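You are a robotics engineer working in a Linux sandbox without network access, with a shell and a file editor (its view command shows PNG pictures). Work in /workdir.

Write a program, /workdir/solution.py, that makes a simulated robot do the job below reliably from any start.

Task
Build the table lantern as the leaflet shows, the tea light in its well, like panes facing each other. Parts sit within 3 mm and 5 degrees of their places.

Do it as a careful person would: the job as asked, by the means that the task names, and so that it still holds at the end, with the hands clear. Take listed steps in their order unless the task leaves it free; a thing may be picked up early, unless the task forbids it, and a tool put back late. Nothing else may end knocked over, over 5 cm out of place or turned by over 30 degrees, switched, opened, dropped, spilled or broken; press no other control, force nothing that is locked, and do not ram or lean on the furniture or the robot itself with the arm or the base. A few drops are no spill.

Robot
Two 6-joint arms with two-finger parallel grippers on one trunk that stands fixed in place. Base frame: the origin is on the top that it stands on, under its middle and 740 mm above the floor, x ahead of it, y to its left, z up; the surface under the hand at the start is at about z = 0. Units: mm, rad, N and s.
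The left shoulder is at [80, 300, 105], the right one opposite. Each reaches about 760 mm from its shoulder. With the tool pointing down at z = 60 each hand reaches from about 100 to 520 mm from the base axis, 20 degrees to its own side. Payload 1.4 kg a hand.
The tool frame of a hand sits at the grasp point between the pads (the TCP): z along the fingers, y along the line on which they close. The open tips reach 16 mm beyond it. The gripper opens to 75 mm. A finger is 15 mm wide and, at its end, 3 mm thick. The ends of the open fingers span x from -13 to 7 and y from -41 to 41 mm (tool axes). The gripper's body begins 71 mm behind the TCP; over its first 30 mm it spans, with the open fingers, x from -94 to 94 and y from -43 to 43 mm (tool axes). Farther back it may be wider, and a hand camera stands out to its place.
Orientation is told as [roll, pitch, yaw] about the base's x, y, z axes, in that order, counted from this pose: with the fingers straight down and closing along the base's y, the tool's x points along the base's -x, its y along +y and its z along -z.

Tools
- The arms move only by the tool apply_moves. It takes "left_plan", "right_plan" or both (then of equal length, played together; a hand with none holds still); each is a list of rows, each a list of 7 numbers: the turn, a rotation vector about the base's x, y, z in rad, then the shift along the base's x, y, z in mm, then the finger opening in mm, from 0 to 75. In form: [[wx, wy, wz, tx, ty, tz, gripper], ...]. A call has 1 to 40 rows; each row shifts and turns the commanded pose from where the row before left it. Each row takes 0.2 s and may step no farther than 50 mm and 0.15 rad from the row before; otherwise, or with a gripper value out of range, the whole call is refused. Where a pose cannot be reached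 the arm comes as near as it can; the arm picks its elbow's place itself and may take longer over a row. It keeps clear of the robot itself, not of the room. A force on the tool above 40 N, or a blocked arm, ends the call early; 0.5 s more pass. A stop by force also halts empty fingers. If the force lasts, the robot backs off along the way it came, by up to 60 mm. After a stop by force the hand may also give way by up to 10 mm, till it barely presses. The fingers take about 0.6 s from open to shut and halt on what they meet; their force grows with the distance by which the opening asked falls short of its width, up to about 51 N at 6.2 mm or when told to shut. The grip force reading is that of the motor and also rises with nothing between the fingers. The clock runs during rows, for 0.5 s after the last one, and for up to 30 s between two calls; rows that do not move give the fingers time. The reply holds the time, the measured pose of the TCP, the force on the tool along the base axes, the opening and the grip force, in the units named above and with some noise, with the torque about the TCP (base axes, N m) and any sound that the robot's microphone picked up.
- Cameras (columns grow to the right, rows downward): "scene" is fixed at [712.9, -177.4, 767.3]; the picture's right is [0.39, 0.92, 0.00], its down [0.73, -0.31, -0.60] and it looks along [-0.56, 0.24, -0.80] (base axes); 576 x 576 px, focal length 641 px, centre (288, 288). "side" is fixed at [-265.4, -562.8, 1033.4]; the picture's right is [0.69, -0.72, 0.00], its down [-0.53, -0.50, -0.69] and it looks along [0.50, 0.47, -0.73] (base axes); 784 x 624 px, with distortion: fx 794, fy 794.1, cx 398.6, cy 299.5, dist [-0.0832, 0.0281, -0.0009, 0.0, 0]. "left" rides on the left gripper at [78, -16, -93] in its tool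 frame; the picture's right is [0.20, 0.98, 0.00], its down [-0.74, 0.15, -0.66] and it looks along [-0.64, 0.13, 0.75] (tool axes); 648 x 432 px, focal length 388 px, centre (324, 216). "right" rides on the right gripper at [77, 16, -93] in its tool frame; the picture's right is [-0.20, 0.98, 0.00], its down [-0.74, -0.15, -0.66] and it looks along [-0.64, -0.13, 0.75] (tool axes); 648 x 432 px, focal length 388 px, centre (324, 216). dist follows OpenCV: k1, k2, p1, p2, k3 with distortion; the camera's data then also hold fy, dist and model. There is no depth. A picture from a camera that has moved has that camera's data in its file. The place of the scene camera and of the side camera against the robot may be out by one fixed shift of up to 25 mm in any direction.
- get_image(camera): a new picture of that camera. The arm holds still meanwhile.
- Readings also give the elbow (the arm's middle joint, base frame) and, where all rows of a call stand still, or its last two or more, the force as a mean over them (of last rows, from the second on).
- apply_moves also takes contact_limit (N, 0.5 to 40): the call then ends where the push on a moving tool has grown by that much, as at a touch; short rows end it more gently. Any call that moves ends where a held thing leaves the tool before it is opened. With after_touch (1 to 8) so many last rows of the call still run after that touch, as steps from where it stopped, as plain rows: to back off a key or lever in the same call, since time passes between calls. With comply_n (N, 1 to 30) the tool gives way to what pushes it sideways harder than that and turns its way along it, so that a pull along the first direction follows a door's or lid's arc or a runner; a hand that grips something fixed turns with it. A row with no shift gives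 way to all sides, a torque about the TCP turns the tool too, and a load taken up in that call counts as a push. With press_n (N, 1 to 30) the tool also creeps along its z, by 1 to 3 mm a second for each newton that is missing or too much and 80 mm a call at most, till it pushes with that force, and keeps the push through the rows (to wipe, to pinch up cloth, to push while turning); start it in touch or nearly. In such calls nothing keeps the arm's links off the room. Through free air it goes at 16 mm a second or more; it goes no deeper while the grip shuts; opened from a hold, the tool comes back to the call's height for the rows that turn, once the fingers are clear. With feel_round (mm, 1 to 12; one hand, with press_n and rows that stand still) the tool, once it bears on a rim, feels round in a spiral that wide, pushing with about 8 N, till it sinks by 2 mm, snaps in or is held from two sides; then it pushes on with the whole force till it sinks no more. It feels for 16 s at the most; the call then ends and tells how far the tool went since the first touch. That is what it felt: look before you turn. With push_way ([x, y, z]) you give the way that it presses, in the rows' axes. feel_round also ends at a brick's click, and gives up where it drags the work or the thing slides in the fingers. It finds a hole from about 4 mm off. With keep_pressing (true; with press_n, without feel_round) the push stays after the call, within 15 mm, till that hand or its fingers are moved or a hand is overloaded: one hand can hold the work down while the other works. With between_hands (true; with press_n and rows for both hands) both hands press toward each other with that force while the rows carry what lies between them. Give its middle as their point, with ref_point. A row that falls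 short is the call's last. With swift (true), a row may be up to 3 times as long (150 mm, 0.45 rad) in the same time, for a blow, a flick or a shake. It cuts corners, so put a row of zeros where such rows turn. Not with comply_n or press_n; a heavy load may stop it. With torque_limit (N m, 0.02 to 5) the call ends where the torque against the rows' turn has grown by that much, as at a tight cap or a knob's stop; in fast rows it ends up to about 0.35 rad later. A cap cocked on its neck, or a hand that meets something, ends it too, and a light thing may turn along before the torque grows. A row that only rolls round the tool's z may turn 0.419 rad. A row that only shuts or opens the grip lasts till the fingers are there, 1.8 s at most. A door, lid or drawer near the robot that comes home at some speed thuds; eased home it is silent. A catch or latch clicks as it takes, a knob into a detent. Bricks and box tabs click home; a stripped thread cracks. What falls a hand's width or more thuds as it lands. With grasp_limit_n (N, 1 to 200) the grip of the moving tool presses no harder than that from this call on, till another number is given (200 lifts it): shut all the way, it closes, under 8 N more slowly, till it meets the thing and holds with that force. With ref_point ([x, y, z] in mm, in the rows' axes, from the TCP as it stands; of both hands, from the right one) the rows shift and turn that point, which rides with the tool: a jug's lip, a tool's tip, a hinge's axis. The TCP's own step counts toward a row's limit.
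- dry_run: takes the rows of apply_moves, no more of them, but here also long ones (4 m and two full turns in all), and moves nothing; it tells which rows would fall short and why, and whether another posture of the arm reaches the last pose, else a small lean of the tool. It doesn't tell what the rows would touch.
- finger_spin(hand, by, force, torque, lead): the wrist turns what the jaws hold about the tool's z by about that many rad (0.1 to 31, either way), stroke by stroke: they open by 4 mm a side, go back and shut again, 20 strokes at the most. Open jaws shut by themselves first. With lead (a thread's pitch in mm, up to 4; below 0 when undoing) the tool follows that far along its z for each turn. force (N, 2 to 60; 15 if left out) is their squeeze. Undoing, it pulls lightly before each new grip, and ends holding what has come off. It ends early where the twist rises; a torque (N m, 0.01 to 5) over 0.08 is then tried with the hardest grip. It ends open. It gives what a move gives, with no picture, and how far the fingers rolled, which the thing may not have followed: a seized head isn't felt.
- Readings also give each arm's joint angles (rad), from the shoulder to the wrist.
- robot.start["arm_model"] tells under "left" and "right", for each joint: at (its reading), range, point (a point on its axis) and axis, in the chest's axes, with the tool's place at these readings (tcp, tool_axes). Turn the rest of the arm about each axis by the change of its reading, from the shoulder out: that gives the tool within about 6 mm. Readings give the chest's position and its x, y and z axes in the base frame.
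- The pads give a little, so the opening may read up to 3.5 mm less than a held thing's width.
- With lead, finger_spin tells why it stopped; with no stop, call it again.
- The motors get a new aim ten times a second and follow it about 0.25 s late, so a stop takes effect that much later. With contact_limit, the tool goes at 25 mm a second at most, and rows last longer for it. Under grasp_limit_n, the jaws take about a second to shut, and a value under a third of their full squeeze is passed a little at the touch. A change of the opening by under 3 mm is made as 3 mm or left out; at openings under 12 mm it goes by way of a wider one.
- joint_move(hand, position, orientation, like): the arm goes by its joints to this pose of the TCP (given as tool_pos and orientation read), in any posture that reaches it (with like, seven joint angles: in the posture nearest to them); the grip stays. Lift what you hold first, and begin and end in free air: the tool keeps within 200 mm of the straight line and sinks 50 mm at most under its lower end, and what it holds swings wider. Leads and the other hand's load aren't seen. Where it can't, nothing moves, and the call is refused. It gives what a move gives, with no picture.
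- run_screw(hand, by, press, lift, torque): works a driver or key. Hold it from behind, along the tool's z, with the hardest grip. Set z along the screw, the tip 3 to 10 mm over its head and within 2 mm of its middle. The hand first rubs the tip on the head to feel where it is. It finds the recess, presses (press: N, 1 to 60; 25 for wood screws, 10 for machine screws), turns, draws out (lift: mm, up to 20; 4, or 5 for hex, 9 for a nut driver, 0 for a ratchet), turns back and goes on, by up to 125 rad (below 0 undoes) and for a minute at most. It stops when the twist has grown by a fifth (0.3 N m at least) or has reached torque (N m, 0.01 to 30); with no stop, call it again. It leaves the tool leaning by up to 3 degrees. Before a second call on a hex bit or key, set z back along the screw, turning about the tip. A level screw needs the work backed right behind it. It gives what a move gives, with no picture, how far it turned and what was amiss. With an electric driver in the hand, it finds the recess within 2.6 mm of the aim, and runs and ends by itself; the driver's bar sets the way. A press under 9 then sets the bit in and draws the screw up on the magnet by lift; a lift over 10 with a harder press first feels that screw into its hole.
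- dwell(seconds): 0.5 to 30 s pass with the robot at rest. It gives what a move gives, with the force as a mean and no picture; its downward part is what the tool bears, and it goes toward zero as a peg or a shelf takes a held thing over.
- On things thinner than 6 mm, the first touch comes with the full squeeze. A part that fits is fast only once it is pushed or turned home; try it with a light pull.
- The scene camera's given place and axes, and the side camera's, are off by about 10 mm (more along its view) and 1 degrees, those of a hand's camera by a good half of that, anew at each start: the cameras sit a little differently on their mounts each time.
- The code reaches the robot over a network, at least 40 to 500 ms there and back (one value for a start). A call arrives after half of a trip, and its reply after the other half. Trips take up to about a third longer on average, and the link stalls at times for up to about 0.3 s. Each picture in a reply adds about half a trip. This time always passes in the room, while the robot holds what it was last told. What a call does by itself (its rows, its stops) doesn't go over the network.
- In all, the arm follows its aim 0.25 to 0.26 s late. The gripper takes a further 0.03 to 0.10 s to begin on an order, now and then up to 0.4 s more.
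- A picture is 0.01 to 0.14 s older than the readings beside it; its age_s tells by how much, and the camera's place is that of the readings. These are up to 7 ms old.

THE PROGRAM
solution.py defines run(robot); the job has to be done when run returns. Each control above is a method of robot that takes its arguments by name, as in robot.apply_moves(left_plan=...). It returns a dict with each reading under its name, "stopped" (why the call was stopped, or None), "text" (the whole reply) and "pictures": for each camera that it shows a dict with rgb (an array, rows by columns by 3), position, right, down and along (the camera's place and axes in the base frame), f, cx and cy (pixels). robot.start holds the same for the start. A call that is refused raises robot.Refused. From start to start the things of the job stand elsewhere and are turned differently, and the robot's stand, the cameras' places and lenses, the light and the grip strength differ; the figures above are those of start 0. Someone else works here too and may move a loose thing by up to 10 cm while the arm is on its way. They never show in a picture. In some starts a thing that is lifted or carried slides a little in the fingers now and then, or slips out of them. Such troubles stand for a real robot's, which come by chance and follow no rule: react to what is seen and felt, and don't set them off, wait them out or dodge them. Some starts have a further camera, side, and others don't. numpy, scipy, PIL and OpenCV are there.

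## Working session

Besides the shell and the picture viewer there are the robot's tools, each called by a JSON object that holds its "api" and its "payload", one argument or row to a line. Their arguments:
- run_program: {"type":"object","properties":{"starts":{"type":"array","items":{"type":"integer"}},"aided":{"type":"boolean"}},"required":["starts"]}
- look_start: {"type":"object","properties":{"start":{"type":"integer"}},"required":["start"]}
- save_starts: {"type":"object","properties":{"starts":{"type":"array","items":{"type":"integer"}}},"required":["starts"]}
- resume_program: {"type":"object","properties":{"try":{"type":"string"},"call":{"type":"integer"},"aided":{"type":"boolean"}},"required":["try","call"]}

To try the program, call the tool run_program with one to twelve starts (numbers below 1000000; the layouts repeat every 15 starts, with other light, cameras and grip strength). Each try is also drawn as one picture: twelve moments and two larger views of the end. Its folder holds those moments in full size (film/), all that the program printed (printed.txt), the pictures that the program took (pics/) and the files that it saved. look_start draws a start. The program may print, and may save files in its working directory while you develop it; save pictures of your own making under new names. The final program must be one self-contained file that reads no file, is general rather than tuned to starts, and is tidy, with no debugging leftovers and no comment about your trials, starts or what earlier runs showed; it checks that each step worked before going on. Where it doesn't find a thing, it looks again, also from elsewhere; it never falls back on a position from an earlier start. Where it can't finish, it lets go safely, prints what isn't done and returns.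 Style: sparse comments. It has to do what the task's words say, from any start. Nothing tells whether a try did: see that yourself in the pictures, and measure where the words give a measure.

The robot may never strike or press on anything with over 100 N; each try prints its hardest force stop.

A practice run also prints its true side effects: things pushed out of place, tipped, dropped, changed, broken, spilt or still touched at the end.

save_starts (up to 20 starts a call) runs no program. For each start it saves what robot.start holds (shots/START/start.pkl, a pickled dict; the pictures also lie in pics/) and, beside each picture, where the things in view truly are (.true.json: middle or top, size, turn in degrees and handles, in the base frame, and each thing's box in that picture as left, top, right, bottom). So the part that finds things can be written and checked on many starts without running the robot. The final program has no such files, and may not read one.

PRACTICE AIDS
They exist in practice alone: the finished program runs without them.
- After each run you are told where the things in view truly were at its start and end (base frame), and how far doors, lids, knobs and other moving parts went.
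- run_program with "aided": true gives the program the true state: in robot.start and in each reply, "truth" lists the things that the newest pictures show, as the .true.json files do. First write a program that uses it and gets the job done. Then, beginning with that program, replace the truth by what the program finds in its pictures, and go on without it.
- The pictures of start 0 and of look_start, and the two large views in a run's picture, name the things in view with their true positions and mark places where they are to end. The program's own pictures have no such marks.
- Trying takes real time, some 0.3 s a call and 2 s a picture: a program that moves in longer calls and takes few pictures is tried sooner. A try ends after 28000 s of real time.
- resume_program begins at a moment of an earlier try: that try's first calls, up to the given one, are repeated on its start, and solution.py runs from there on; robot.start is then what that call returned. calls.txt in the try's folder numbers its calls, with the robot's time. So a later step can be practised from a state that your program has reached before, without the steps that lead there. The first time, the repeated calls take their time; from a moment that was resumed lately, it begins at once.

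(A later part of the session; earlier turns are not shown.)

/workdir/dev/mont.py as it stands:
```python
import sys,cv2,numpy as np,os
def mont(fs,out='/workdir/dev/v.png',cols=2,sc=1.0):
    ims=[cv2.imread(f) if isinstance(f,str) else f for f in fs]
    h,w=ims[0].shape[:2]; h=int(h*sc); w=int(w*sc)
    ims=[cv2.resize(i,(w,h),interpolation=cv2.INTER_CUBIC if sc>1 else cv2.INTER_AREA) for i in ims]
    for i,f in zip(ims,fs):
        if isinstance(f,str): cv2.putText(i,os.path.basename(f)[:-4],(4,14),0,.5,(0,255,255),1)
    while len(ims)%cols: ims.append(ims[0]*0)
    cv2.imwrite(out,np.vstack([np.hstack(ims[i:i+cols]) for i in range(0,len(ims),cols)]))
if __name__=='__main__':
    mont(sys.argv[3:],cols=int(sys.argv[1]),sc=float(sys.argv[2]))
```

{"api": "run_program", "payload": {
  "starts": [139,140,141,142,143,144,145,146,147,148,149,150]
}}

```text
start 139: the program ran to its end; ended at 731 s after 578 calls; force stops 0; side effects: none; picture: runs/054_start139/film.png
truly, at the start (base frame, mm): lantern base middle [380.0, -17.0, 10.0], turned -88.0 degrees; grooved post middle [415.0, 210.0, 77.0], turned -84.0 degrees; grooved post middle [421.0, 146.0, 77.0], turned -84.0 degrees; grooved post middle [485.0, 152.0, 77.0], turned -84.0 degrees; grooved post middle [478.0, 216.0, 77.0], turned -84.0 degrees; star pane middle [456.0, -130.0, 64.0], turned -2.0 degrees; heart pane middle [455.0, -175.0, 64.0], turned -2.0 degrees; star pane middle [453.0, -220.0, 64.0], turned -2.0 degrees; heart pane middle [452.0, -265.0, 64.0], turned -2.0 degrees; battery tea light middle [267.0, -127.0, 19.0], turned -99.0 degrees; top frame middle [273.0, 209.0, 8.0], turned -91.0 degrees; lantern roof middle [145.0, -134.0, 28.0], turned -125.0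 degrees; pane holder middle [454.0, -198.0, 12.0], turned -92.0 degrees; post holder middle [450.0, 181.0, 11.0], turned -84.0 degrees; leaflet middle [640.0, 115.0, 133.0], turned -91.0 degrees
truly, at the end (base frame, mm): lantern base middle [380.0, -17.0, 10.0], turned -88.0 degrees; grooved post middle [434.0, -68.0, 75.0], turned -178.0 degrees; grooved post middle [330.0, -71.0, 75.0], turned -178.0 degrees; grooved post middle [327.0, 33.0, 75.0], turned -178.0 degrees; grooved post middle [431.0, 36.0, 75.0], turned -88.0 degrees; star pane middle [328.0, -19.0, 74.0], turned 91.0 degrees; heart pane middle [382.0, -69.0, 74.0], turned 2.0 degrees; star pane middle [432.0, -16.0, 74.0], turned 91.0 degrees; heart pane middle [379.0, 35.0, 74.0], turned 2.0 degrees; battery tea light middle [381.0, -17.0, 34.0], turned -39.0 degrees; top frame middle [380.0, -17.0, 138.0], turned -88.0 degrees; lantern roof middle [379.0, -18.0, 166.0], turned -179.0 degrees; pane holder middle [454.0, -198.0, 12.0], turned -92.0 degrees; post holder middle [449.0, 181.0, 11.0], turned -84.0 degrees; leaflet middle [640.0, 115.0, 133.0], turned -91.0 degrees
The lantern is built.

start 140: the program ran to its end; ended at 928 s after 558 calls; force stops 0; side effects: none; picture: runs/054_start140/film.png
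truly, at the start (base frame, mm): lantern base middle [306.0, -4.0, 10.0], turned -73.0 degrees; grooved post middle [334.0, 226.0, 77.0], turned -84.0 degrees; grooved post middle [341.0, 162.0, 77.0], turned -84.0 degrees; grooved post middle [405.0, 169.0, 77.0], turned -84.0 degrees; grooved post middle [398.0, 233.0, 77.0], turned -84.0 degrees; star pane middle [385.0, -159.0, 64.0], turned -1.0 degrees; heart pane middle [385.0, -204.0, 64.0], turned -1.0 degrees; star pane middle [384.0, -245.0, 64.0], turned 0.0 degrees; heart pane middle [384.0, -294.0, 64.0], turned 0.0 degrees; battery tea light middle [241.0, -133.0, 19.0], turned -125.0 degrees; top frame middle [187.0, 173.0, 8.0], turned -91.0 degrees; lantern roof middle [125.0, -138.0, 28.0], turned -97.0 degrees; pane holder middle [385.0, -226.0, 12.0], turned -90.0 degrees; post holder middle [370.0, 197.0, 11.0], turned -84.0 degrees; leaflet middle [582.0, -13.0, 133.0], turned -87.0 degrees
truly, at the end (base frame, mm): lantern base middle [306.0, -4.0, 10.0], turned -73.0 degrees; grooved post middle [372.0, -39.0, 75.0], turned -163.0 degrees; grooved post middle [272.0, -69.0, 75.0], turned -163.0 degrees; grooved post middle [241.0, 30.0, 75.0], turned -162.0 degrees; grooved post middle [341.0, 61.0, 75.0], turned -163.0 degrees; heart pane middle [257.0, -19.0, 74.0], turned 107.0 degrees; star pane middle [291.0, 45.0, 74.0], turned 17.0 degrees; heart pane middle [357.0, 11.0, 74.0], turned 107.0 degrees; battery tea light middle [307.0, -4.0, 34.0], turned 14.0 degrees; top frame middle [306.0, -4.0, 138.0], turned -163.0 degrees; lantern roof middle [306.0, -5.0, 166.0], turned -73.0 degrees; pane holder middle [384.0, -226.0, 12.0], turned -91.0 degrees; post holder middle [369.0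, 197.0, 11.0], turned -83.0 degrees
The lantern is built.

start 141: the program ran to its end; ended at 762 s after 594 calls; force stops 0; side effects: none; picture: runs/054_start141/film.png
truly, at the start (base frame, mm): lantern base middle [314.0, -5.0, 10.0], turned -99.0 degrees; grooved post middle [384.0, 247.0, 77.0], turned -80.0 degrees; grooved post middle [395.0, 184.0, 77.0], turned -80.0 degrees; grooved post middle [458.0, 196.0, 77.0], turned -80.0 degrees; grooved post middle [447.0, 259.0, 77.0], turned -80.0 degrees; star pane middle [409.0, -145.0, 64.0], turned 0.0 degrees; heart pane middle [408.0, -192.0, 64.0], turned 0.0 degrees; star pane middle [409.0, -238.0, 64.0], turned 1.0 degrees; heart pane middle [409.0, -282.0, 64.0], turned 0.0 degrees; battery tea light middle [157.0, 48.0, 19.0], turned -89.0 degrees; top frame middle [244.0, 182.0, 8.0], turned -110.0 degrees; lantern roof middle [198.0, -206.0, 28.0], turned -70.0 degrees; pane holder middle [409.0, -213.0, 12.0], turned -89.0 degrees; post holder middle [421.0, 221.0, 11.0], turned -80.0 degrees; leaflet middle [590.0, -95.0, 133.0], turned -92.0 degrees
truly, at the end (base frame, mm): lantern base middle [314.0, -5.0, 10.0], turned -99.0 degrees; grooved post middle [357.0, -65.0, 75.0], turned -99.0 degrees; grooved post middle [374.0, 38.0, 75.0], turned -100.0 degrees; grooved post middle [272.0, 55.0, 75.0], turned 171.0 degrees; grooved post middle [254.0, -47.0, 75.0], turned 170.0 degrees; star pane middle [263.0, 4.0, 74.0], turned 81.0 degrees; heart pane middle [305.0, -56.0, 74.0], turned -10.0 degrees; star pane middle [366.0, -13.0, 74.0], turned 80.0 degrees; heart pane middle [322.0, 47.0, 74.0], turned -10.0 degrees; battery tea light middle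 [314.0, -6.0, 34.0], turned -107.0 degrees; top frame middle [315.0, -5.0, 138.0], turned -10.0 degrees; lantern roof middle [314.0, -5.0, 166.0], turned -10.0 degrees; post holder middle [421.0, 221.0, 11.0], turned -80.0 degrees; pane holder middle [408.0, -213.0, 12.0], turned -89.0 degrees; leaflet middle [590.0, -95.0, 133.0], turned -92.0 degrees
Setback: the heart pane can't be seated as it is held.
The lantern is built.

start 142: the program ran to its end; ended at 983 s after 586 calls; force stops 0; side effects: none; picture: runs/054_start142/film.png
truly, at the start (base frame, mm): lantern base middle [351.0, 23.0, 10.0], turned -70.0 degrees; grooved post middle [349.0, 261.0, 77.0], turned -86.0 degrees; grooved post middle [353.0, 197.0, 77.0], turned -86.0 degrees; grooved post middle [417.0, 202.0, 77.0], turned -86.0 degrees; grooved post middle [412.0, 266.0, 77.0], turned -86.0 degrees; star pane middle [387.0, -142.0, 64.0], turned 4.0 degrees; heart pane middle [389.0, -187.0, 64.0], turned 4.0 degrees; star pane middle [392.0, -232.0, 64.0], turned 4.0 degrees; heart pane middle [396.0, -281.0, 64.0], turned 4.0 degrees; battery tea light middle [210.0, -96.0, 19.0], turned -86.0 degrees; top frame middle [212.0, 224.0, 8.0], turned -103.0 degrees; lantern roof middle [210.0, -202.0, 28.0], turned -83.0 degrees; pane holder middle [391.0, -210.0, 12.0], turned -86.0 degrees; post holder middle [383.0, 231.0, 11.0], turned -86.0 degrees; leaflet middle [600.0, 74.0, 133.0], turned -93.0 degrees
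truly, at the end (base frame, mm): lantern base middle [351.0, 23.0, 10.0], turned -70.0 degrees; grooved post middle [418.0, -8.0, 75.0], turned -160.0 degrees; grooved post middle [319.0, -44.0, 75.0], turned -160.0 degrees; grooved post middle [285.0, 54.0, 75.0], turned -161.0 degrees; grooved post middle [383.0, 90.0, 75.0], turned -70.0 degrees; star pane middle [368.0, -26.0, 74.0], turned 20.0 degrees; heart pane middle [301.0, 5.0, 74.0], turned 110.0 degrees; star pane middle [333.0, 72.0, 74.0], turned 20.0 degrees; heart pane middle [399.0, 41.0, 74.0], turned 109.0 degrees; battery tea light middle [351.0, 24.0, 34.0], turned -12.0 degrees; top frame middle [351.0, 23.0, 138.0], turned -70.0 degrees; lantern roof middle [350.0, 24.0, 166.0], turned -70.0 degrees; post holder middle [382.0, 231.0, 11.0], turned -86.0 degrees; pane holder middle [390.0, -210.0, 12.0], turned -86.0 degrees
The lantern is built.

start 143: the program ran to its end; ended at 698 s after 543 calls; force stops 0; side effects: none; picture: runs/054_start143/film.png
truly, at the start (base frame, mm): lantern base middle [356.0, -6.0, 10.0], turned -102.0 degrees; grooved post middle [350.0, 223.0, 77.0], turned -98.0 degrees; grooved post middle [341.0, 159.0, 77.0], turned -98.0 degrees; grooved post middle [404.0, 150.0, 77.0], turned -98.0 degrees; grooved post middle [413.0, 214.0, 77.0], turned -98.0 degrees; star pane middle [369.0, -149.0, 64.0], turned -2.0 degrees; heart pane middle [367.0, -194.0, 64.0], turned -2.0 degrees; star pane middle [365.0, -239.0, 64.0], turned -2.0 degrees; heart pane middle [363.0, -285.0, 64.0], turned -2.0 degrees; battery tea light middle [176.0, -10.0, 19.0], turned -68.0 degrees; top frame middle [141.0, 132.0, 8.0], turned -113.0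 degrees; lantern roof middle [157.0, -147.0, 28.0], turned -92.0 degrees; pane holder middle [366.0, -217.0, 12.0], turned -92.0 degrees; post holder middle [377.0, 186.0, 11.0], turned -98.0 degrees; leaflet middle [582.0, 29.0, 133.0], turned -83.0 degrees
truly, at the end (base frame, mm): lantern base middle [356.0, -6.0, 10.0], turned -102.0 degrees; grooved post middle [396.0, -68.0, 75.0], turned -102.0 degrees; grooved post middle [417.0, 34.0, 75.0], turned -102.0 degrees; grooved post middle [315.0, 55.0, 75.0], turned -102.0 degrees; grooved post middle [294.0, -47.0, 75.0], turned 170.0 degrees; star pane middle [345.0, -57.0, 74.0], turned -12.0 degrees; heart pane middle [305.0, 4.0, 74.0], turned 78.0 degrees; star pane middle [366.0, 44.0, 74.0], turned -12.0 degrees; heart pane middle [407.0, -17.0, 74.0], turned 78.0 degrees; battery tea light middle [356.0, -6.0, 34.0], turned 132.0 degrees; top frame middle [355.0, -6.0, 138.0], turned 168.0 degrees; lantern roof middle [355.0, -7.0, 166.0], turned -12.0 degrees; pane holder middle [366.0, -216.0, 12.0], turned -92.0 degrees; post holder middle [377.0, 187.0, 11.0], turned -98.0 degrees
The lantern is built.

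start 144: the program ran to its end; ended at 688 s after 565 calls; force stops 0; side effects: none; picture: runs/054_start144/film.png
truly, at the start (base frame, mm): lantern base middle [345.0, 1.0, 10.0], turned -84.0 degrees; grooved post middle [413.0, 200.0, 77.0], turned -59.0 degrees; grooved post middle [446.0, 145.0, 77.0], turned -59.0 degrees; grooved post middle [501.0, 178.0, 77.0], turned -59.0 degrees; grooved post middle [468.0, 233.0, 77.0], turned -59.0 degrees; star pane middle [445.0, -142.0, 64.0], turned 7.0 degrees; heart pane middle [450.0, -187.0, 64.0], turned 7.0 degrees; star pane middle [456.0, -232.0, 64.0], turned 7.0 degrees; heart pane middle [462.0, -280.0, 64.0], turned 7.0 degrees; battery tea light middle [296.0, -112.0, 19.0], turned -75.0 degrees; top frame middle [287.0, 163.0, 8.0], turned -90.0 degrees; lantern roof middle [148.0, -137.0, 28.0], turned -124.0 degrees; pane holder middle [453.0, -209.0, 12.0], turned -83.0 degrees; post holder middle [457.0, 189.0, 11.0], turned -59.0 degrees; leaflet middle [660.0, -17.0, 133.0], turned -91.0 degrees
truly, at the end (base frame, mm): lantern base middle [345.0, 0.0, 10.0], turned -84.0 degrees; grooved post middle [402.0, -46.0, 75.0], turned -85.0 degrees; grooved post middle [392.0, 58.0, 75.0], turned -84.0 degrees; grooved post middle [288.0, 47.0, 75.0], turned -84.0 degrees; grooved post middle [298.0, -56.0, 75.0], turned -85.0 degrees; star pane middle [350.0, -51.0, 74.0], turned 6.0 degrees; heart pane middle [294.0, -4.0, 74.0], turned 95.0 degrees; star pane middle [340.0, 52.0, 74.0], turned 6.0 degrees; heart pane middle [397.0, 6.0, 74.0], turned 96.0 degrees; battery tea light middle [346.0, 1.0, 34.0], turned -64.0 degrees; top frame middle [345.0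, 1.0, 138.0], turned -84.0 degrees; lantern roof middle [345.0, 2.0, 166.0], turned -84.0 degrees; pane holder middle [453.0, -209.0, 12.0], turned -83.0 degrees; post holder middle [457.0, 189.0, 11.0], turned -59.0 degrees
Setback: the top frame needs a better hold.
The lantern is built.

start 145: the program ran to its end; ended at 736 s after 536 calls; force stops 0; side effects: none; picture: runs/054_start145/film.png
truly, at the start (base frame, mm): lantern base middle [338.0, 5.0, 10.0], turned -93.0 degrees; grooved post middle [339.0, 240.0, 77.0], turned -79.0 degrees; grooved post middle [350.0, 177.0, 77.0], turned -79.0 degrees; grooved post middle [413.0, 189.0, 77.0], turned -79.0 degrees; grooved post middle [402.0, 252.0, 77.0], turned -79.0 degrees; star pane middle [394.0, -117.0, 64.0], turned 7.0 degrees; heart pane middle [399.0, -161.0, 64.0], turned 7.0 degrees; star pane middle [404.0, -206.0, 64.0], turned 7.0 degrees; heart pane middle [410.0, -251.0, 64.0], turned 7.0 degrees; battery tea light middle [170.0, -52.0, 19.0], turned -99.0 degrees; top frame middle [149.0, 126.0, 8.0], turned -70.0 degrees; lantern roof middle [226.0, -232.0, 28.0], turned -128.0 degrees; post holder middle [376.0, 215.0, 11.0], turned -79.0 degrees; pane holder middle [402.0, -184.0, 12.0], turned -83.0 degrees; leaflet middle [607.0, -16.0, 133.0], turned -90.0 degrees
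truly, at the end (base frame, mm): lantern base middle [338.0, 5.0, 10.0], turned -93.0 degrees; grooved post middle [387.0, -50.0, 75.0], turned -93.0 degrees; grooved post middle [393.0, 54.0, 75.0], turned -93.0 degrees; grooved post middle [290.0, 59.0, 75.0], turned -93.0 degrees; grooved post middle [283.0, -45.0, 75.0], turned -93.0 degrees; heart pane middle [287.0, 8.0, 74.0], turned 87.0 degrees; star pane middle [341.0, 57.0, 74.0], turned -3.0 degrees; heart pane middle [390.0, 2.0, 74.0], turned 86.0 degrees; battery tea light middle [339.0, 4.0, 34.0], turned -67.0 degrees; top frame middle [339.0, 4.0, 138.0], turned -93.0 degrees; lantern roof middle [338.0, 5.0, 166.0], turned 177.0 degrees; post holder middle [376.0, 215.0, 11.0], turned -79.0 degrees; pane holder middle [402.0, -184.0, 12.0], turned -83.0 degrees
The lantern is built.

start 146: the program ran to its end; ended at 749 s after 528 calls; force stops 0; side effects: none; picture: runs/054_start146/film.png
truly, at the start (base frame, mm): lantern base middle [366.0, 49.0, 10.0], turned -89.0 degrees; grooved post middle [415.0, 234.0, 77.0], turned -78.0 degrees; grooved post middle [428.0, 172.0, 77.0], turned -78.0 degrees; grooved post middle [490.0, 185.0, 77.0], turned -78.0 degrees; grooved post middle [477.0, 247.0, 77.0], turned -78.0 degrees; star pane middle [456.0, -101.0, 64.0], turned -13.0 degrees; heart pane middle [446.0, -145.0, 64.0], turned -13.0 degrees; star pane middle [437.0, -188.0, 64.0], turned -13.0 degrees; heart pane middle [427.0, -232.0, 64.0], turned -13.0 degrees; battery tea light middle [195.0, -4.0, 19.0], turned -83.0 degrees; top frame middle [188.0, 162.0, 8.0], turned -81.0 degrees; lantern roof middle [176.0, -106.0, 28.0], turned -89.0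 degrees; post holder middle [452.0, 209.0, 11.0], turned -78.0 degrees; pane holder middle [441.0, -166.0, 12.0], turned -103.0 degrees; leaflet middle [661.0, 75.0, 133.0], turned -88.0 degrees
truly, at the end (base frame, mm): lantern base middle [366.0, 49.0, 10.0], turned -89.0 degrees; grooved post middle [419.0, -2.0, 75.0], turned -89.0 degrees; grooved post middle [417.0, 101.0, 75.0], turned -89.0 degrees; grooved post middle [312.0, 100.0, 75.0], turned -179.0 degrees; grooved post middle [315.0, -5.0, 75.0], turned -179.0 degrees; star pane middle [314.0, 48.0, 74.0], turned 91.0 degrees; heart pane middle [366.0, -3.0, 74.0], turned 1.0 degrees; star pane middle [417.0, 50.0, 74.0], turned -89.0 degrees; heart pane middle [364.0, 100.0, 74.0], turned 1.0 degrees; battery tea light middle [366.0, 49.0, 34.0], turned 43.0 degrees; top frame middle [365.0, 49.0, 138.0], turned -179.0 degrees; lantern roof middle [364.0, 49.0, 166.0], turned 1.0 degrees; post holder middle [452.0, 209.0, 11.0], turned -78.0 degrees; pane holder middle [441.0, -166.0, 12.0], turned -103.0 degrees
The lantern is built.

start 147: the program ran to its end; ended at 719 s after 511 calls; force stops 0; side effects: none; picture: runs/054_start147/film.png
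truly, at the start (base frame, mm): lantern base middle [338.0, 6.0, 10.0], turned -94.0 degrees; grooved post middle [341.0, 211.0, 77.0], turned -54.0 degrees; grooved post middle [378.0, 159.0, 77.0], turned -54.0 degrees; grooved post middle [430.0, 196.0, 77.0], turned -54.0 degrees; grooved post middle [392.0, 248.0, 77.0], turned -54.0 degrees; star pane middle [376.0, -114.0, 64.0], turned 4.0 degrees; heart pane middle [379.0, -159.0, 64.0], turned 4.0 degrees; star pane middle [382.0, -204.0, 64.0], turned 4.0 degrees; heart pane middle [385.0, -249.0, 64.0], turned 4.0 degrees; battery tea light middle [163.0, 11.0, 19.0], turned -89.0 degrees; top frame middle [198.0, 220.0, 8.0], turned -100.0 degrees; lantern roof middle [202.0, -155.0, 28.0], turned -107.0 degrees; pane holder middle [381.0, -182.0, 12.0], turned -86.0 degrees; post holder middle [385.0, 204.0, 11.0], turned -54.0 degrees; leaflet middle [594.0, 48.0, 133.0], turned -92.0 degrees
truly, at the end (base frame, mm): lantern base middle [338.0, 6.0, 10.0], turned -94.0 degrees; grooved post middle [386.0, -50.0, 75.0], turned -4.0 degrees; grooved post middle [282.0, -43.0, 75.0], turned 176.0 degrees; grooved post middle [289.0, 61.0, 75.0], turned 176.0 degrees; grooved post middle [393.0, 54.0, 75.0], turned -4.0 degrees; star pane middle [286.0, 10.0, 74.0], turned 86.0 degrees; heart pane middle [334.0, -46.0, 74.0], turned -4.0 degrees; star pane middle [390.0, 3.0, 74.0], turned 86.0 degrees; heart pane middle [342.0, 58.0, 74.0], turned -4.0 degrees; battery tea light middle [338.0, 6.0, 34.0], turned -81.0 degrees; top frame middle [338.0, 6.0, 138.0], turned -4.0 degrees; lantern roof middle [338.0, 6.0, 166.0], turned -94.0 degrees; post holder middle [385.0, 204.0, 11.0], turned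 -54.0 degrees; pane holder middle [381.0, -182.0, 12.0], turned -86.0 degrees
The lantern is built.

start 148: the program ran to its end; ended at 735 s after 561 calls; force stops 0; side effects: none; picture: runs/054_start148/film.png
truly, at the start (base frame, mm): lantern base middle [327.0, 38.0, 10.0], turned -85.0 degrees; grooved post middle [360.0, 227.0, 77.0], turned -87.0 degrees; grooved post middle [363.0, 163.0, 77.0], turned -87.0 degrees; grooved post middle [427.0, 166.0, 77.0], turned -87.0 degrees; grooved post middle [424.0, 230.0, 77.0], turned -87.0 degrees; star pane middle [393.0, -106.0, 64.0], turned -9.0 degrees; heart pane middle [386.0, -150.0, 64.0], turned -9.0 degrees; star pane middle [379.0, -195.0, 64.0], turned -9.0 degrees; heart pane middle [372.0, -239.0, 64.0], turned -9.0 degrees; battery tea light middle [168.0, 39.0, 19.0], turned -94.0 degrees; top frame middle [232.0, 208.0, 8.0], turned -94.0 degrees; lantern roof middle [173.0, -148.0, 28.0], turned -116.0 degrees; post holder middle [393.0, 197.0, 11.0], turned -87.0 degrees; pane holder middle [382.0, -173.0, 12.0], turned -99.0 degrees; leaflet middle [587.0, 51.0, 133.0], turned -89.0 degrees
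truly, at the end (base frame, mm): lantern base middle [327.0, 39.0, 10.0], turned -85.0 degrees; grooved post middle [384.0, -8.0, 75.0], turned -175.0 degrees; grooved post middle [280.0, -18.0, 75.0], turned -175.0 degrees; grooved post middle [271.0, 86.0, 75.0], turned -85.0 degrees; grooved post middle [374.0, 95.0, 75.0], turned -86.0 degrees; heart pane middle [276.0, 34.0, 74.0], turned 95.0 degrees; star pane middle [322.0, 90.0, 74.0], turned 5.0 degrees; heart pane middle [378.0, 44.0, 74.0], turned 95.0 degrees; battery tea light middle [328.0, 38.0, 34.0], turned 55.0 degrees; top frame middle [327.0, 39.0, 138.0], turned 5.0 degrees; lantern roof middle [327.0, 39.0, 166.0], turned -85.0 degrees; post holder middle [393.0, 197.0, 11.0], turned -87.0 degrees; pane holder middle [382.0, -173.0, 12.0], turned -99.0 degrees
The lantern is built.

start 149: the program ran to its end; ended at 788 s after 612 calls; force stops 0; side effects: none; picture: runs/054_start149/film.png
truly, at the start (base frame, mm): lantern base middle [366.0, -28.0, 10.0], turned -93.0 degrees; grooved post middle [404.0, 205.0, 77.0], turned -74.0 degrees; grooved post middle [422.0, 144.0, 77.0], turned -74.0 degrees; grooved post middle [484.0, 161.0, 77.0], turned -74.0 degrees; grooved post middle [466.0, 223.0, 77.0], turned -74.0 degrees; star pane middle [442.0, -200.0, 64.0], turned 2.0 degrees; heart pane middle [443.0, -245.0, 64.0], turned 2.0 degrees; star pane middle [445.0, -290.0, 64.0], turned 2.0 degrees; heart pane middle [446.0, -334.0, 64.0], turned 2.0 degrees; battery tea light middle [192.0, -77.0, 19.0], turned -72.0 degrees; top frame middle [232.0, 155.0, 8.0], turned -116.0 degrees; lantern roof middle [209.0, -215.0, 28.0], turned -109.0 degrees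; pane holder middle [444.0, -267.0, 12.0], turned -88.0 degrees; post holder middle [444.0, 183.0, 11.0], turned -74.0 degrees; leaflet middle [654.0, -43.0, 133.0], turned -90.0 degrees
truly, at the end (base frame, mm): lantern base middle [366.0, -28.0, 10.0], turned -93.0 degrees; grooved post middle [415.0, -83.0, 75.0], turned -95.0 degrees; grooved post middle [420.0, 21.0, 75.0], turned -95.0 degrees; grooved post middle [316.0, 27.0, 75.0], turned 177.0 degrees; grooved post middle [311.0, -77.0, 75.0], turned 177.0 degrees; star pane middle [314.0, -26.0, 74.0], turned 87.0 degrees; heart pane middle [368.0, 24.0, 74.0], turned -3.0 degrees; star pane middle [418.0, -31.0, 74.0], turned 87.0 degrees; heart pane middle [363.0, -79.0, 74.0], turned -3.0 degrees; battery tea light middle [366.0, -28.0, 34.0], turned -47.0 degrees; top frame middle [366.0, -28.0, 138.0], turned -93.0 degrees; lantern roof middle [365.0, -28.0, 166.0], turned 177.0 degrees; pane holder middle [444.0, -267.0, 12.0], turned -88.0 degrees; post holder middle [444.0, 183.0, 11.0], turned -74.0 degrees
Setback: the star pane isn't seated.
The lantern is built.

start 150: the program ran to its end; ended at 800 s after 568 calls; force stops 0; side effects: none; picture: runs/054_start150/film.png
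truly, at the start (base frame, mm): lantern base middle [350.0, -18.0, 10.0], turned -121.0 degrees; grooved post middle [365.0, 222.0, 77.0], turned -77.0 degrees; grooved post middle [379.0, 159.0, 77.0], turned -77.0 degrees; grooved post middle [441.0, 173.0, 77.0], turned -77.0 degrees; grooved post middle [427.0, 236.0, 77.0], turned -77.0 degrees; star pane middle [404.0, -169.0, 64.0], turned -11.0 degrees; heart pane middle [395.0, -213.0, 64.0], turned -11.0 degrees; star pane middle [386.0, -257.0, 64.0], turned -11.0 degrees; heart pane middle [378.0, -302.0, 64.0], turned -11.0 degrees; battery tea light middle [211.0, -5.0, 19.0], turned -97.0 degrees; top frame middle [232.0, 208.0, 8.0], turned -104.0 degrees; lantern roof middle [202.0, -226.0, 28.0], turned -89.0 degrees; post holder middle [403.0, 198.0, 11.0], turned -77.0 degrees; pane holder middle [391.0, -235.0, 12.0], turned -101.0 degrees; leaflet middle [591.0, 22.0, 133.0], turned -89.0 degrees
truly, at the end (base frame, mm): lantern base middle [350.0, -18.0, 10.0], turned -121.0 degrees; grooved post middle [368.0, -89.0, 75.0], turned -121.0 degrees; grooved post middle [422.0, 0.0, 75.0], turned -120.0 degrees; grooved post middle [332.0, 54.0, 75.0], turned -121.0 degrees; grooved post middle [279.0, -35.0, 75.0], turned -121.0 degrees; star pane middle [306.0, 9.0, 74.0], turned 59.0 degrees; star pane middle [395.0, -44.0, 74.0], turned 59.0 degrees; heart pane middle [376.0, 27.0, 74.0], turned 149.0 degrees; battery tea light middle [351.0, -18.0, 34.0], turned -90.0 degrees; top frame middle [351.0, -18.0, 138.0], turned -31.0 degrees; lantern roof middle [350.0, -18.0, 166.0], turned -31.0 degrees; pane holder middle [391.0, -235.0, 12.0], turned -101.0 degrees; post holder middle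 [403.0, 198.0, 11.0], turned -77.0 degrees
The lantern is built.
```

```bash
cd /workdir; for d in runs/054_*; do mv $d/pics /tmp/pics/$(basename $d); done; ls runs/054_start140 runs/054_start140/film; F=""; for s in 140 145 148 150; do F="$F $(ls /tmp/pics/054_start$s/*.png | tail -n 40 | awk 'NR%13==1' | tr '\n' ' ')"; done; echo $F; cd dev; python3 mont.py 4 0.6 $F; cat ../runs/054_start140/printed.txt | head; ls /tmp/pics/054_start140 | tail -5
```

```text
runs/054_start140:
calls.txt
film
film.png
printed.txt
solution.py

runs/054_start140/film:
00_0s.png
01_49s.png
02_72s.png
03_116s.png
04_165s.png
05_230s.png
06_286s.png
07_398s.png
08_547s.png
09_710s.png
10_795s.png
11_928s.png
/tmp/pics/054_start140/492_right.png /tmp/pics/054_start140/546_right.png /tmp/pics/054_start140/582_left.png /tmp/pics/054_start140/609_right.png /tmp/pics/054_start145/468_right.png /tmp/pics/054_start145/516_right.png /tmp/pics/054_start145/550_right.png /tmp/pics/054_start145/583_left.png /tmp/pics/054_start148/488_right.png /tmp/pics/054_start148/542_right.png /tmp/pics/054_start148/578_left.png /tmp/pics/054_start148/608_right.png /tmp/pics/054_start150/507_right.png /tmp/pics/054_start150/553_left.png /tmp/pics/054_start150/582_right.png /tmp/pics/054_start150/618_left.png
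The lantern is built.
604_left.png
608_left.json
608_left.png
609_right.json
609_right.png
```

View /workdir/dev/v.png

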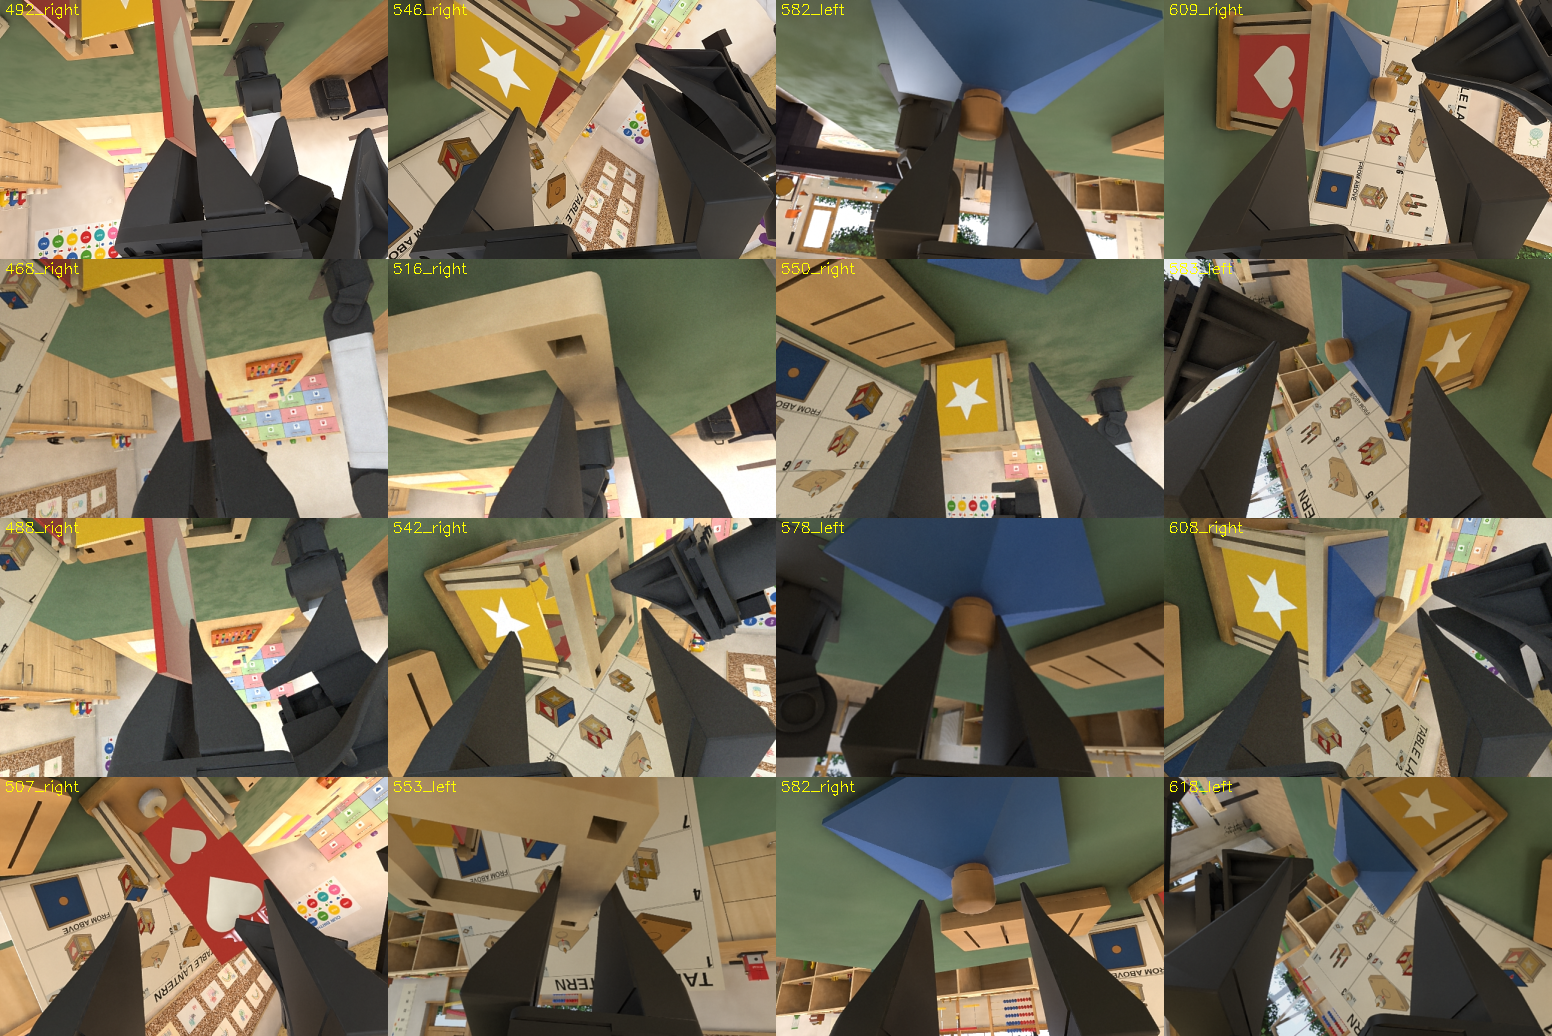

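```bash
cd /workdir; F="$(ls /tmp/pics/054_start150/*_right.png | tail -n 16 | awk 'NR%2==1' | tr '\n' ' ')"; cd dev; python3 mont.py 4 0.55 $F; cp v.png /tmp/v150.png; head -c 1200 ../runs/054_start149/calls.txt; echo; for s in 141 144 149; do grep -ciE "thud|stopped|left the" ../runs/054_start$s/calls.txt; done
```

```text
1 1.9 s apply_moves
2 2.9 s apply_moves
3 5.3 s apply_moves
4 7.1 s apply_moves
5 8.1 s apply_moves
6 10.9 s apply_moves
7 11.0 s get_image
8 12.1 s dwell
9 16.2 s apply_moves
10 16.3 s get_image
11 22.3 s apply_moves
12 22.4 s get_image
13 25.5 s apply_moves
14 25.6 s get_image
15 28.4 s apply_moves
16 28.5 s get_image
17 28.8 s get_image
18 29.9 s dwell
19 35.1 s apply_moves
20 38.8 s apply_moves
21 38.9 s get_image
22 42.1 s apply_moves
23 42.2 s get_image
24 45.9 s apply_moves
25 46.0 s get_image
26 49.1 s apply_moves
27 49.2 s get_image
28 50.8 s apply_moves
29 53.4 s apply_moves
30 53.5 s get_image
31 55.9 s apply_moves
32 56.0 s get_image
33 58.0 s apply_moves
34 58.0 s get_image
35 59.6 s apply_moves
36 60.4 s apply_moves
37 61.2 s apply_moves
38 63.6 s apply_moves
39 65.6 s apply_moves
40 65.6 s get_image
41 68.9 s apply_moves
42 69.0 s get_image
43 71.3 s apply_moves
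44 71.4 s get_image
45 80.6 s apply_moves
46 80.7 s get_image
47 81.1 s get_image
48 83.0 s apply_moves
49 83.1 s get_image
50 83.4 s get_image
51 84.5 s apply_moves
52 85.3 s apply_moves
53 85.4 s get_image
54 85.7 s get_image
55 87.0 s apply_moves
56 87.7 s apply_moves
57 88.5 s apply_moves
58 89.3 s apply_
0
0
0
```

View /tmp/v150.png

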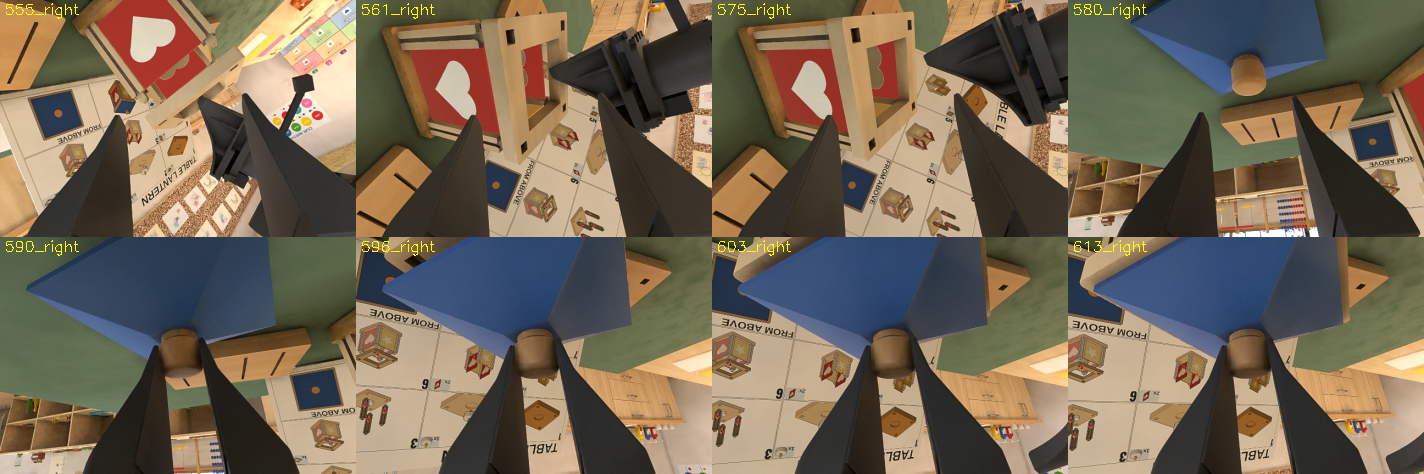

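View /workdir/runs/054_start149/film.png

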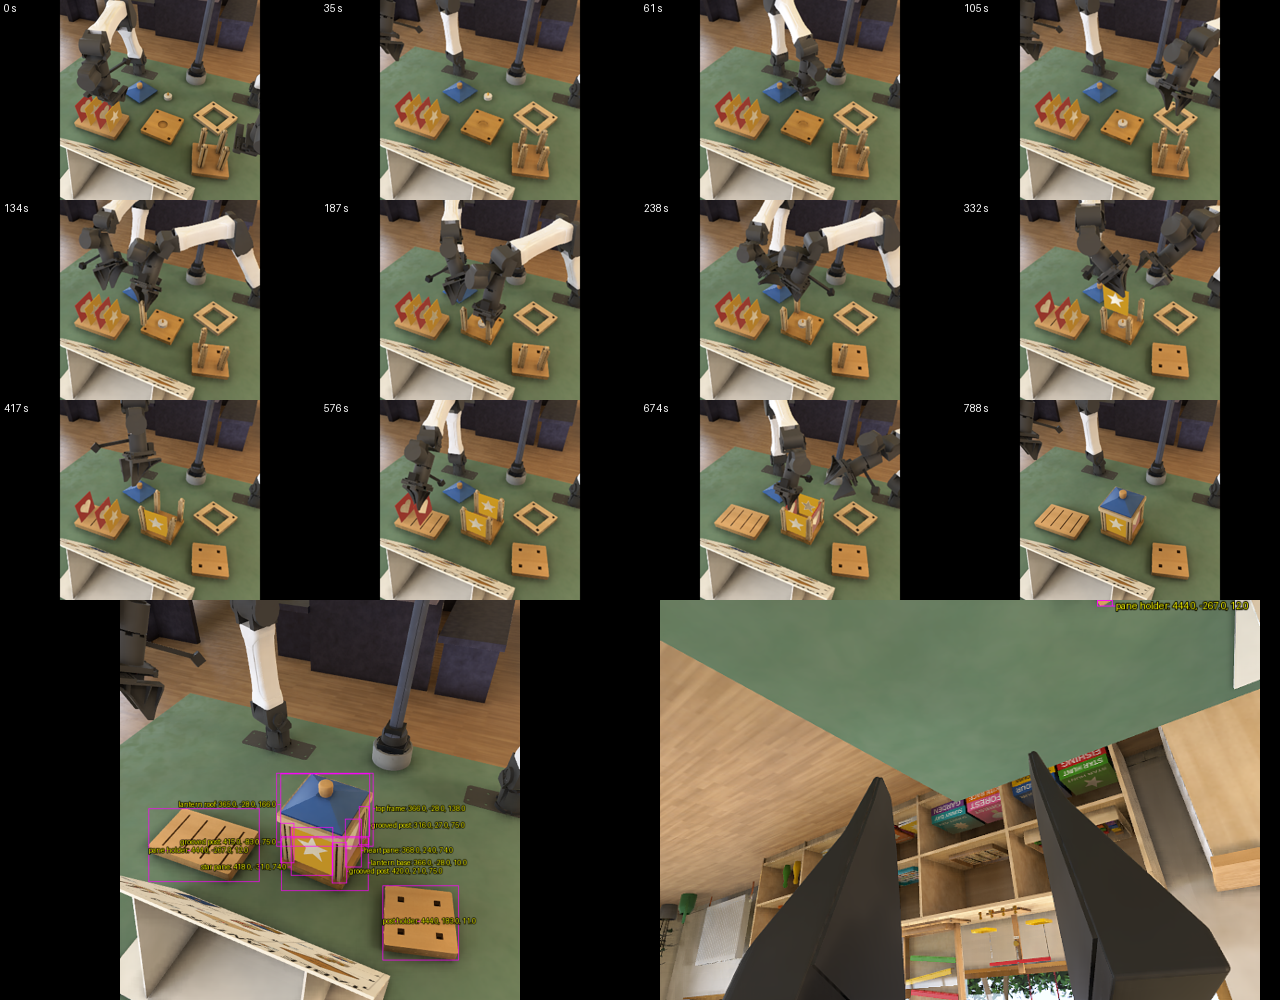

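```bash
cd /workdir; awk '$2>320 && $2<580 && /get_image/' runs/054_start149/calls.txt | awk '{printf "%s(%s) ",$1,$2}'; echo; ls /tmp/pics/054_start149/*_left.png | xargs -n1 basename | awk -F_ '$1>270 && $1<480' | tr '\n' ' '; cd dev; F=$(ls /tmp/pics/054_start149/*_left.png | awk -F/ '{split($NF,a,"_"); if (a[1]>280 && a[1]<480) print}'); python3 mont.py 6 0.38 $F; cp v.png /tmp/v149.png; F=$(ls /tmp/pics/054_start144/*.png | tail -n 52 | head -n 36); python3 mont.py 6 0.38 $F; cp v.png /tmp/v144.png
```

```text
251(321.1) 253(323.5) 256(329.6) 257(330.0) 259(331.6) 260(332.0) 263(334.1) 264(334.5) 283(355.1) 284(355.5) 288(360.1) 289(360.4) 292(372.7) 296(387.8) 299(402.4) 302(416.9) 305(422.8) 307(425.3) 309(427.4) 314(438.4) 315(438.7) 317(440.6) 319(444.9) 320(445.4) 322(447.0) 323(447.4) 326(449.3) 327(449.7) 346(470.1) 347(470.5) 349(471.8) 350(472.1) 353(474.4) 354(474.8) 359(478.6) 360(479.0) 364(483.7) 365(484.0) 367(487.6) 369(489.9) 371(491.9) 380(501.8) 383(509.3) 385(512.1) 387(518.1) 388(518.5) 390(520.2) 391(520.6) 408(539.2) 409(539.6) 411(541.2) 412(541.6) 415(543.9) 416(544.3) 421(548.2) 422(548.5) 426(553.0) 427(553.4) 429(558.6) 431(561.1) 433(563.1) 438(570.0) 
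291_left.png 294_left.png 299_left.png 320_left.png 326_left.png 330_left.png 338_left.png 360_left.png 363_left.png 367_left.png 388_left.png 391_left.png 395_left.png 401_left.png 407_left.png 431_left.png 434_left.png 452_left.png 455_left.png 459_left.png 466_left.png 472_left.png 
```

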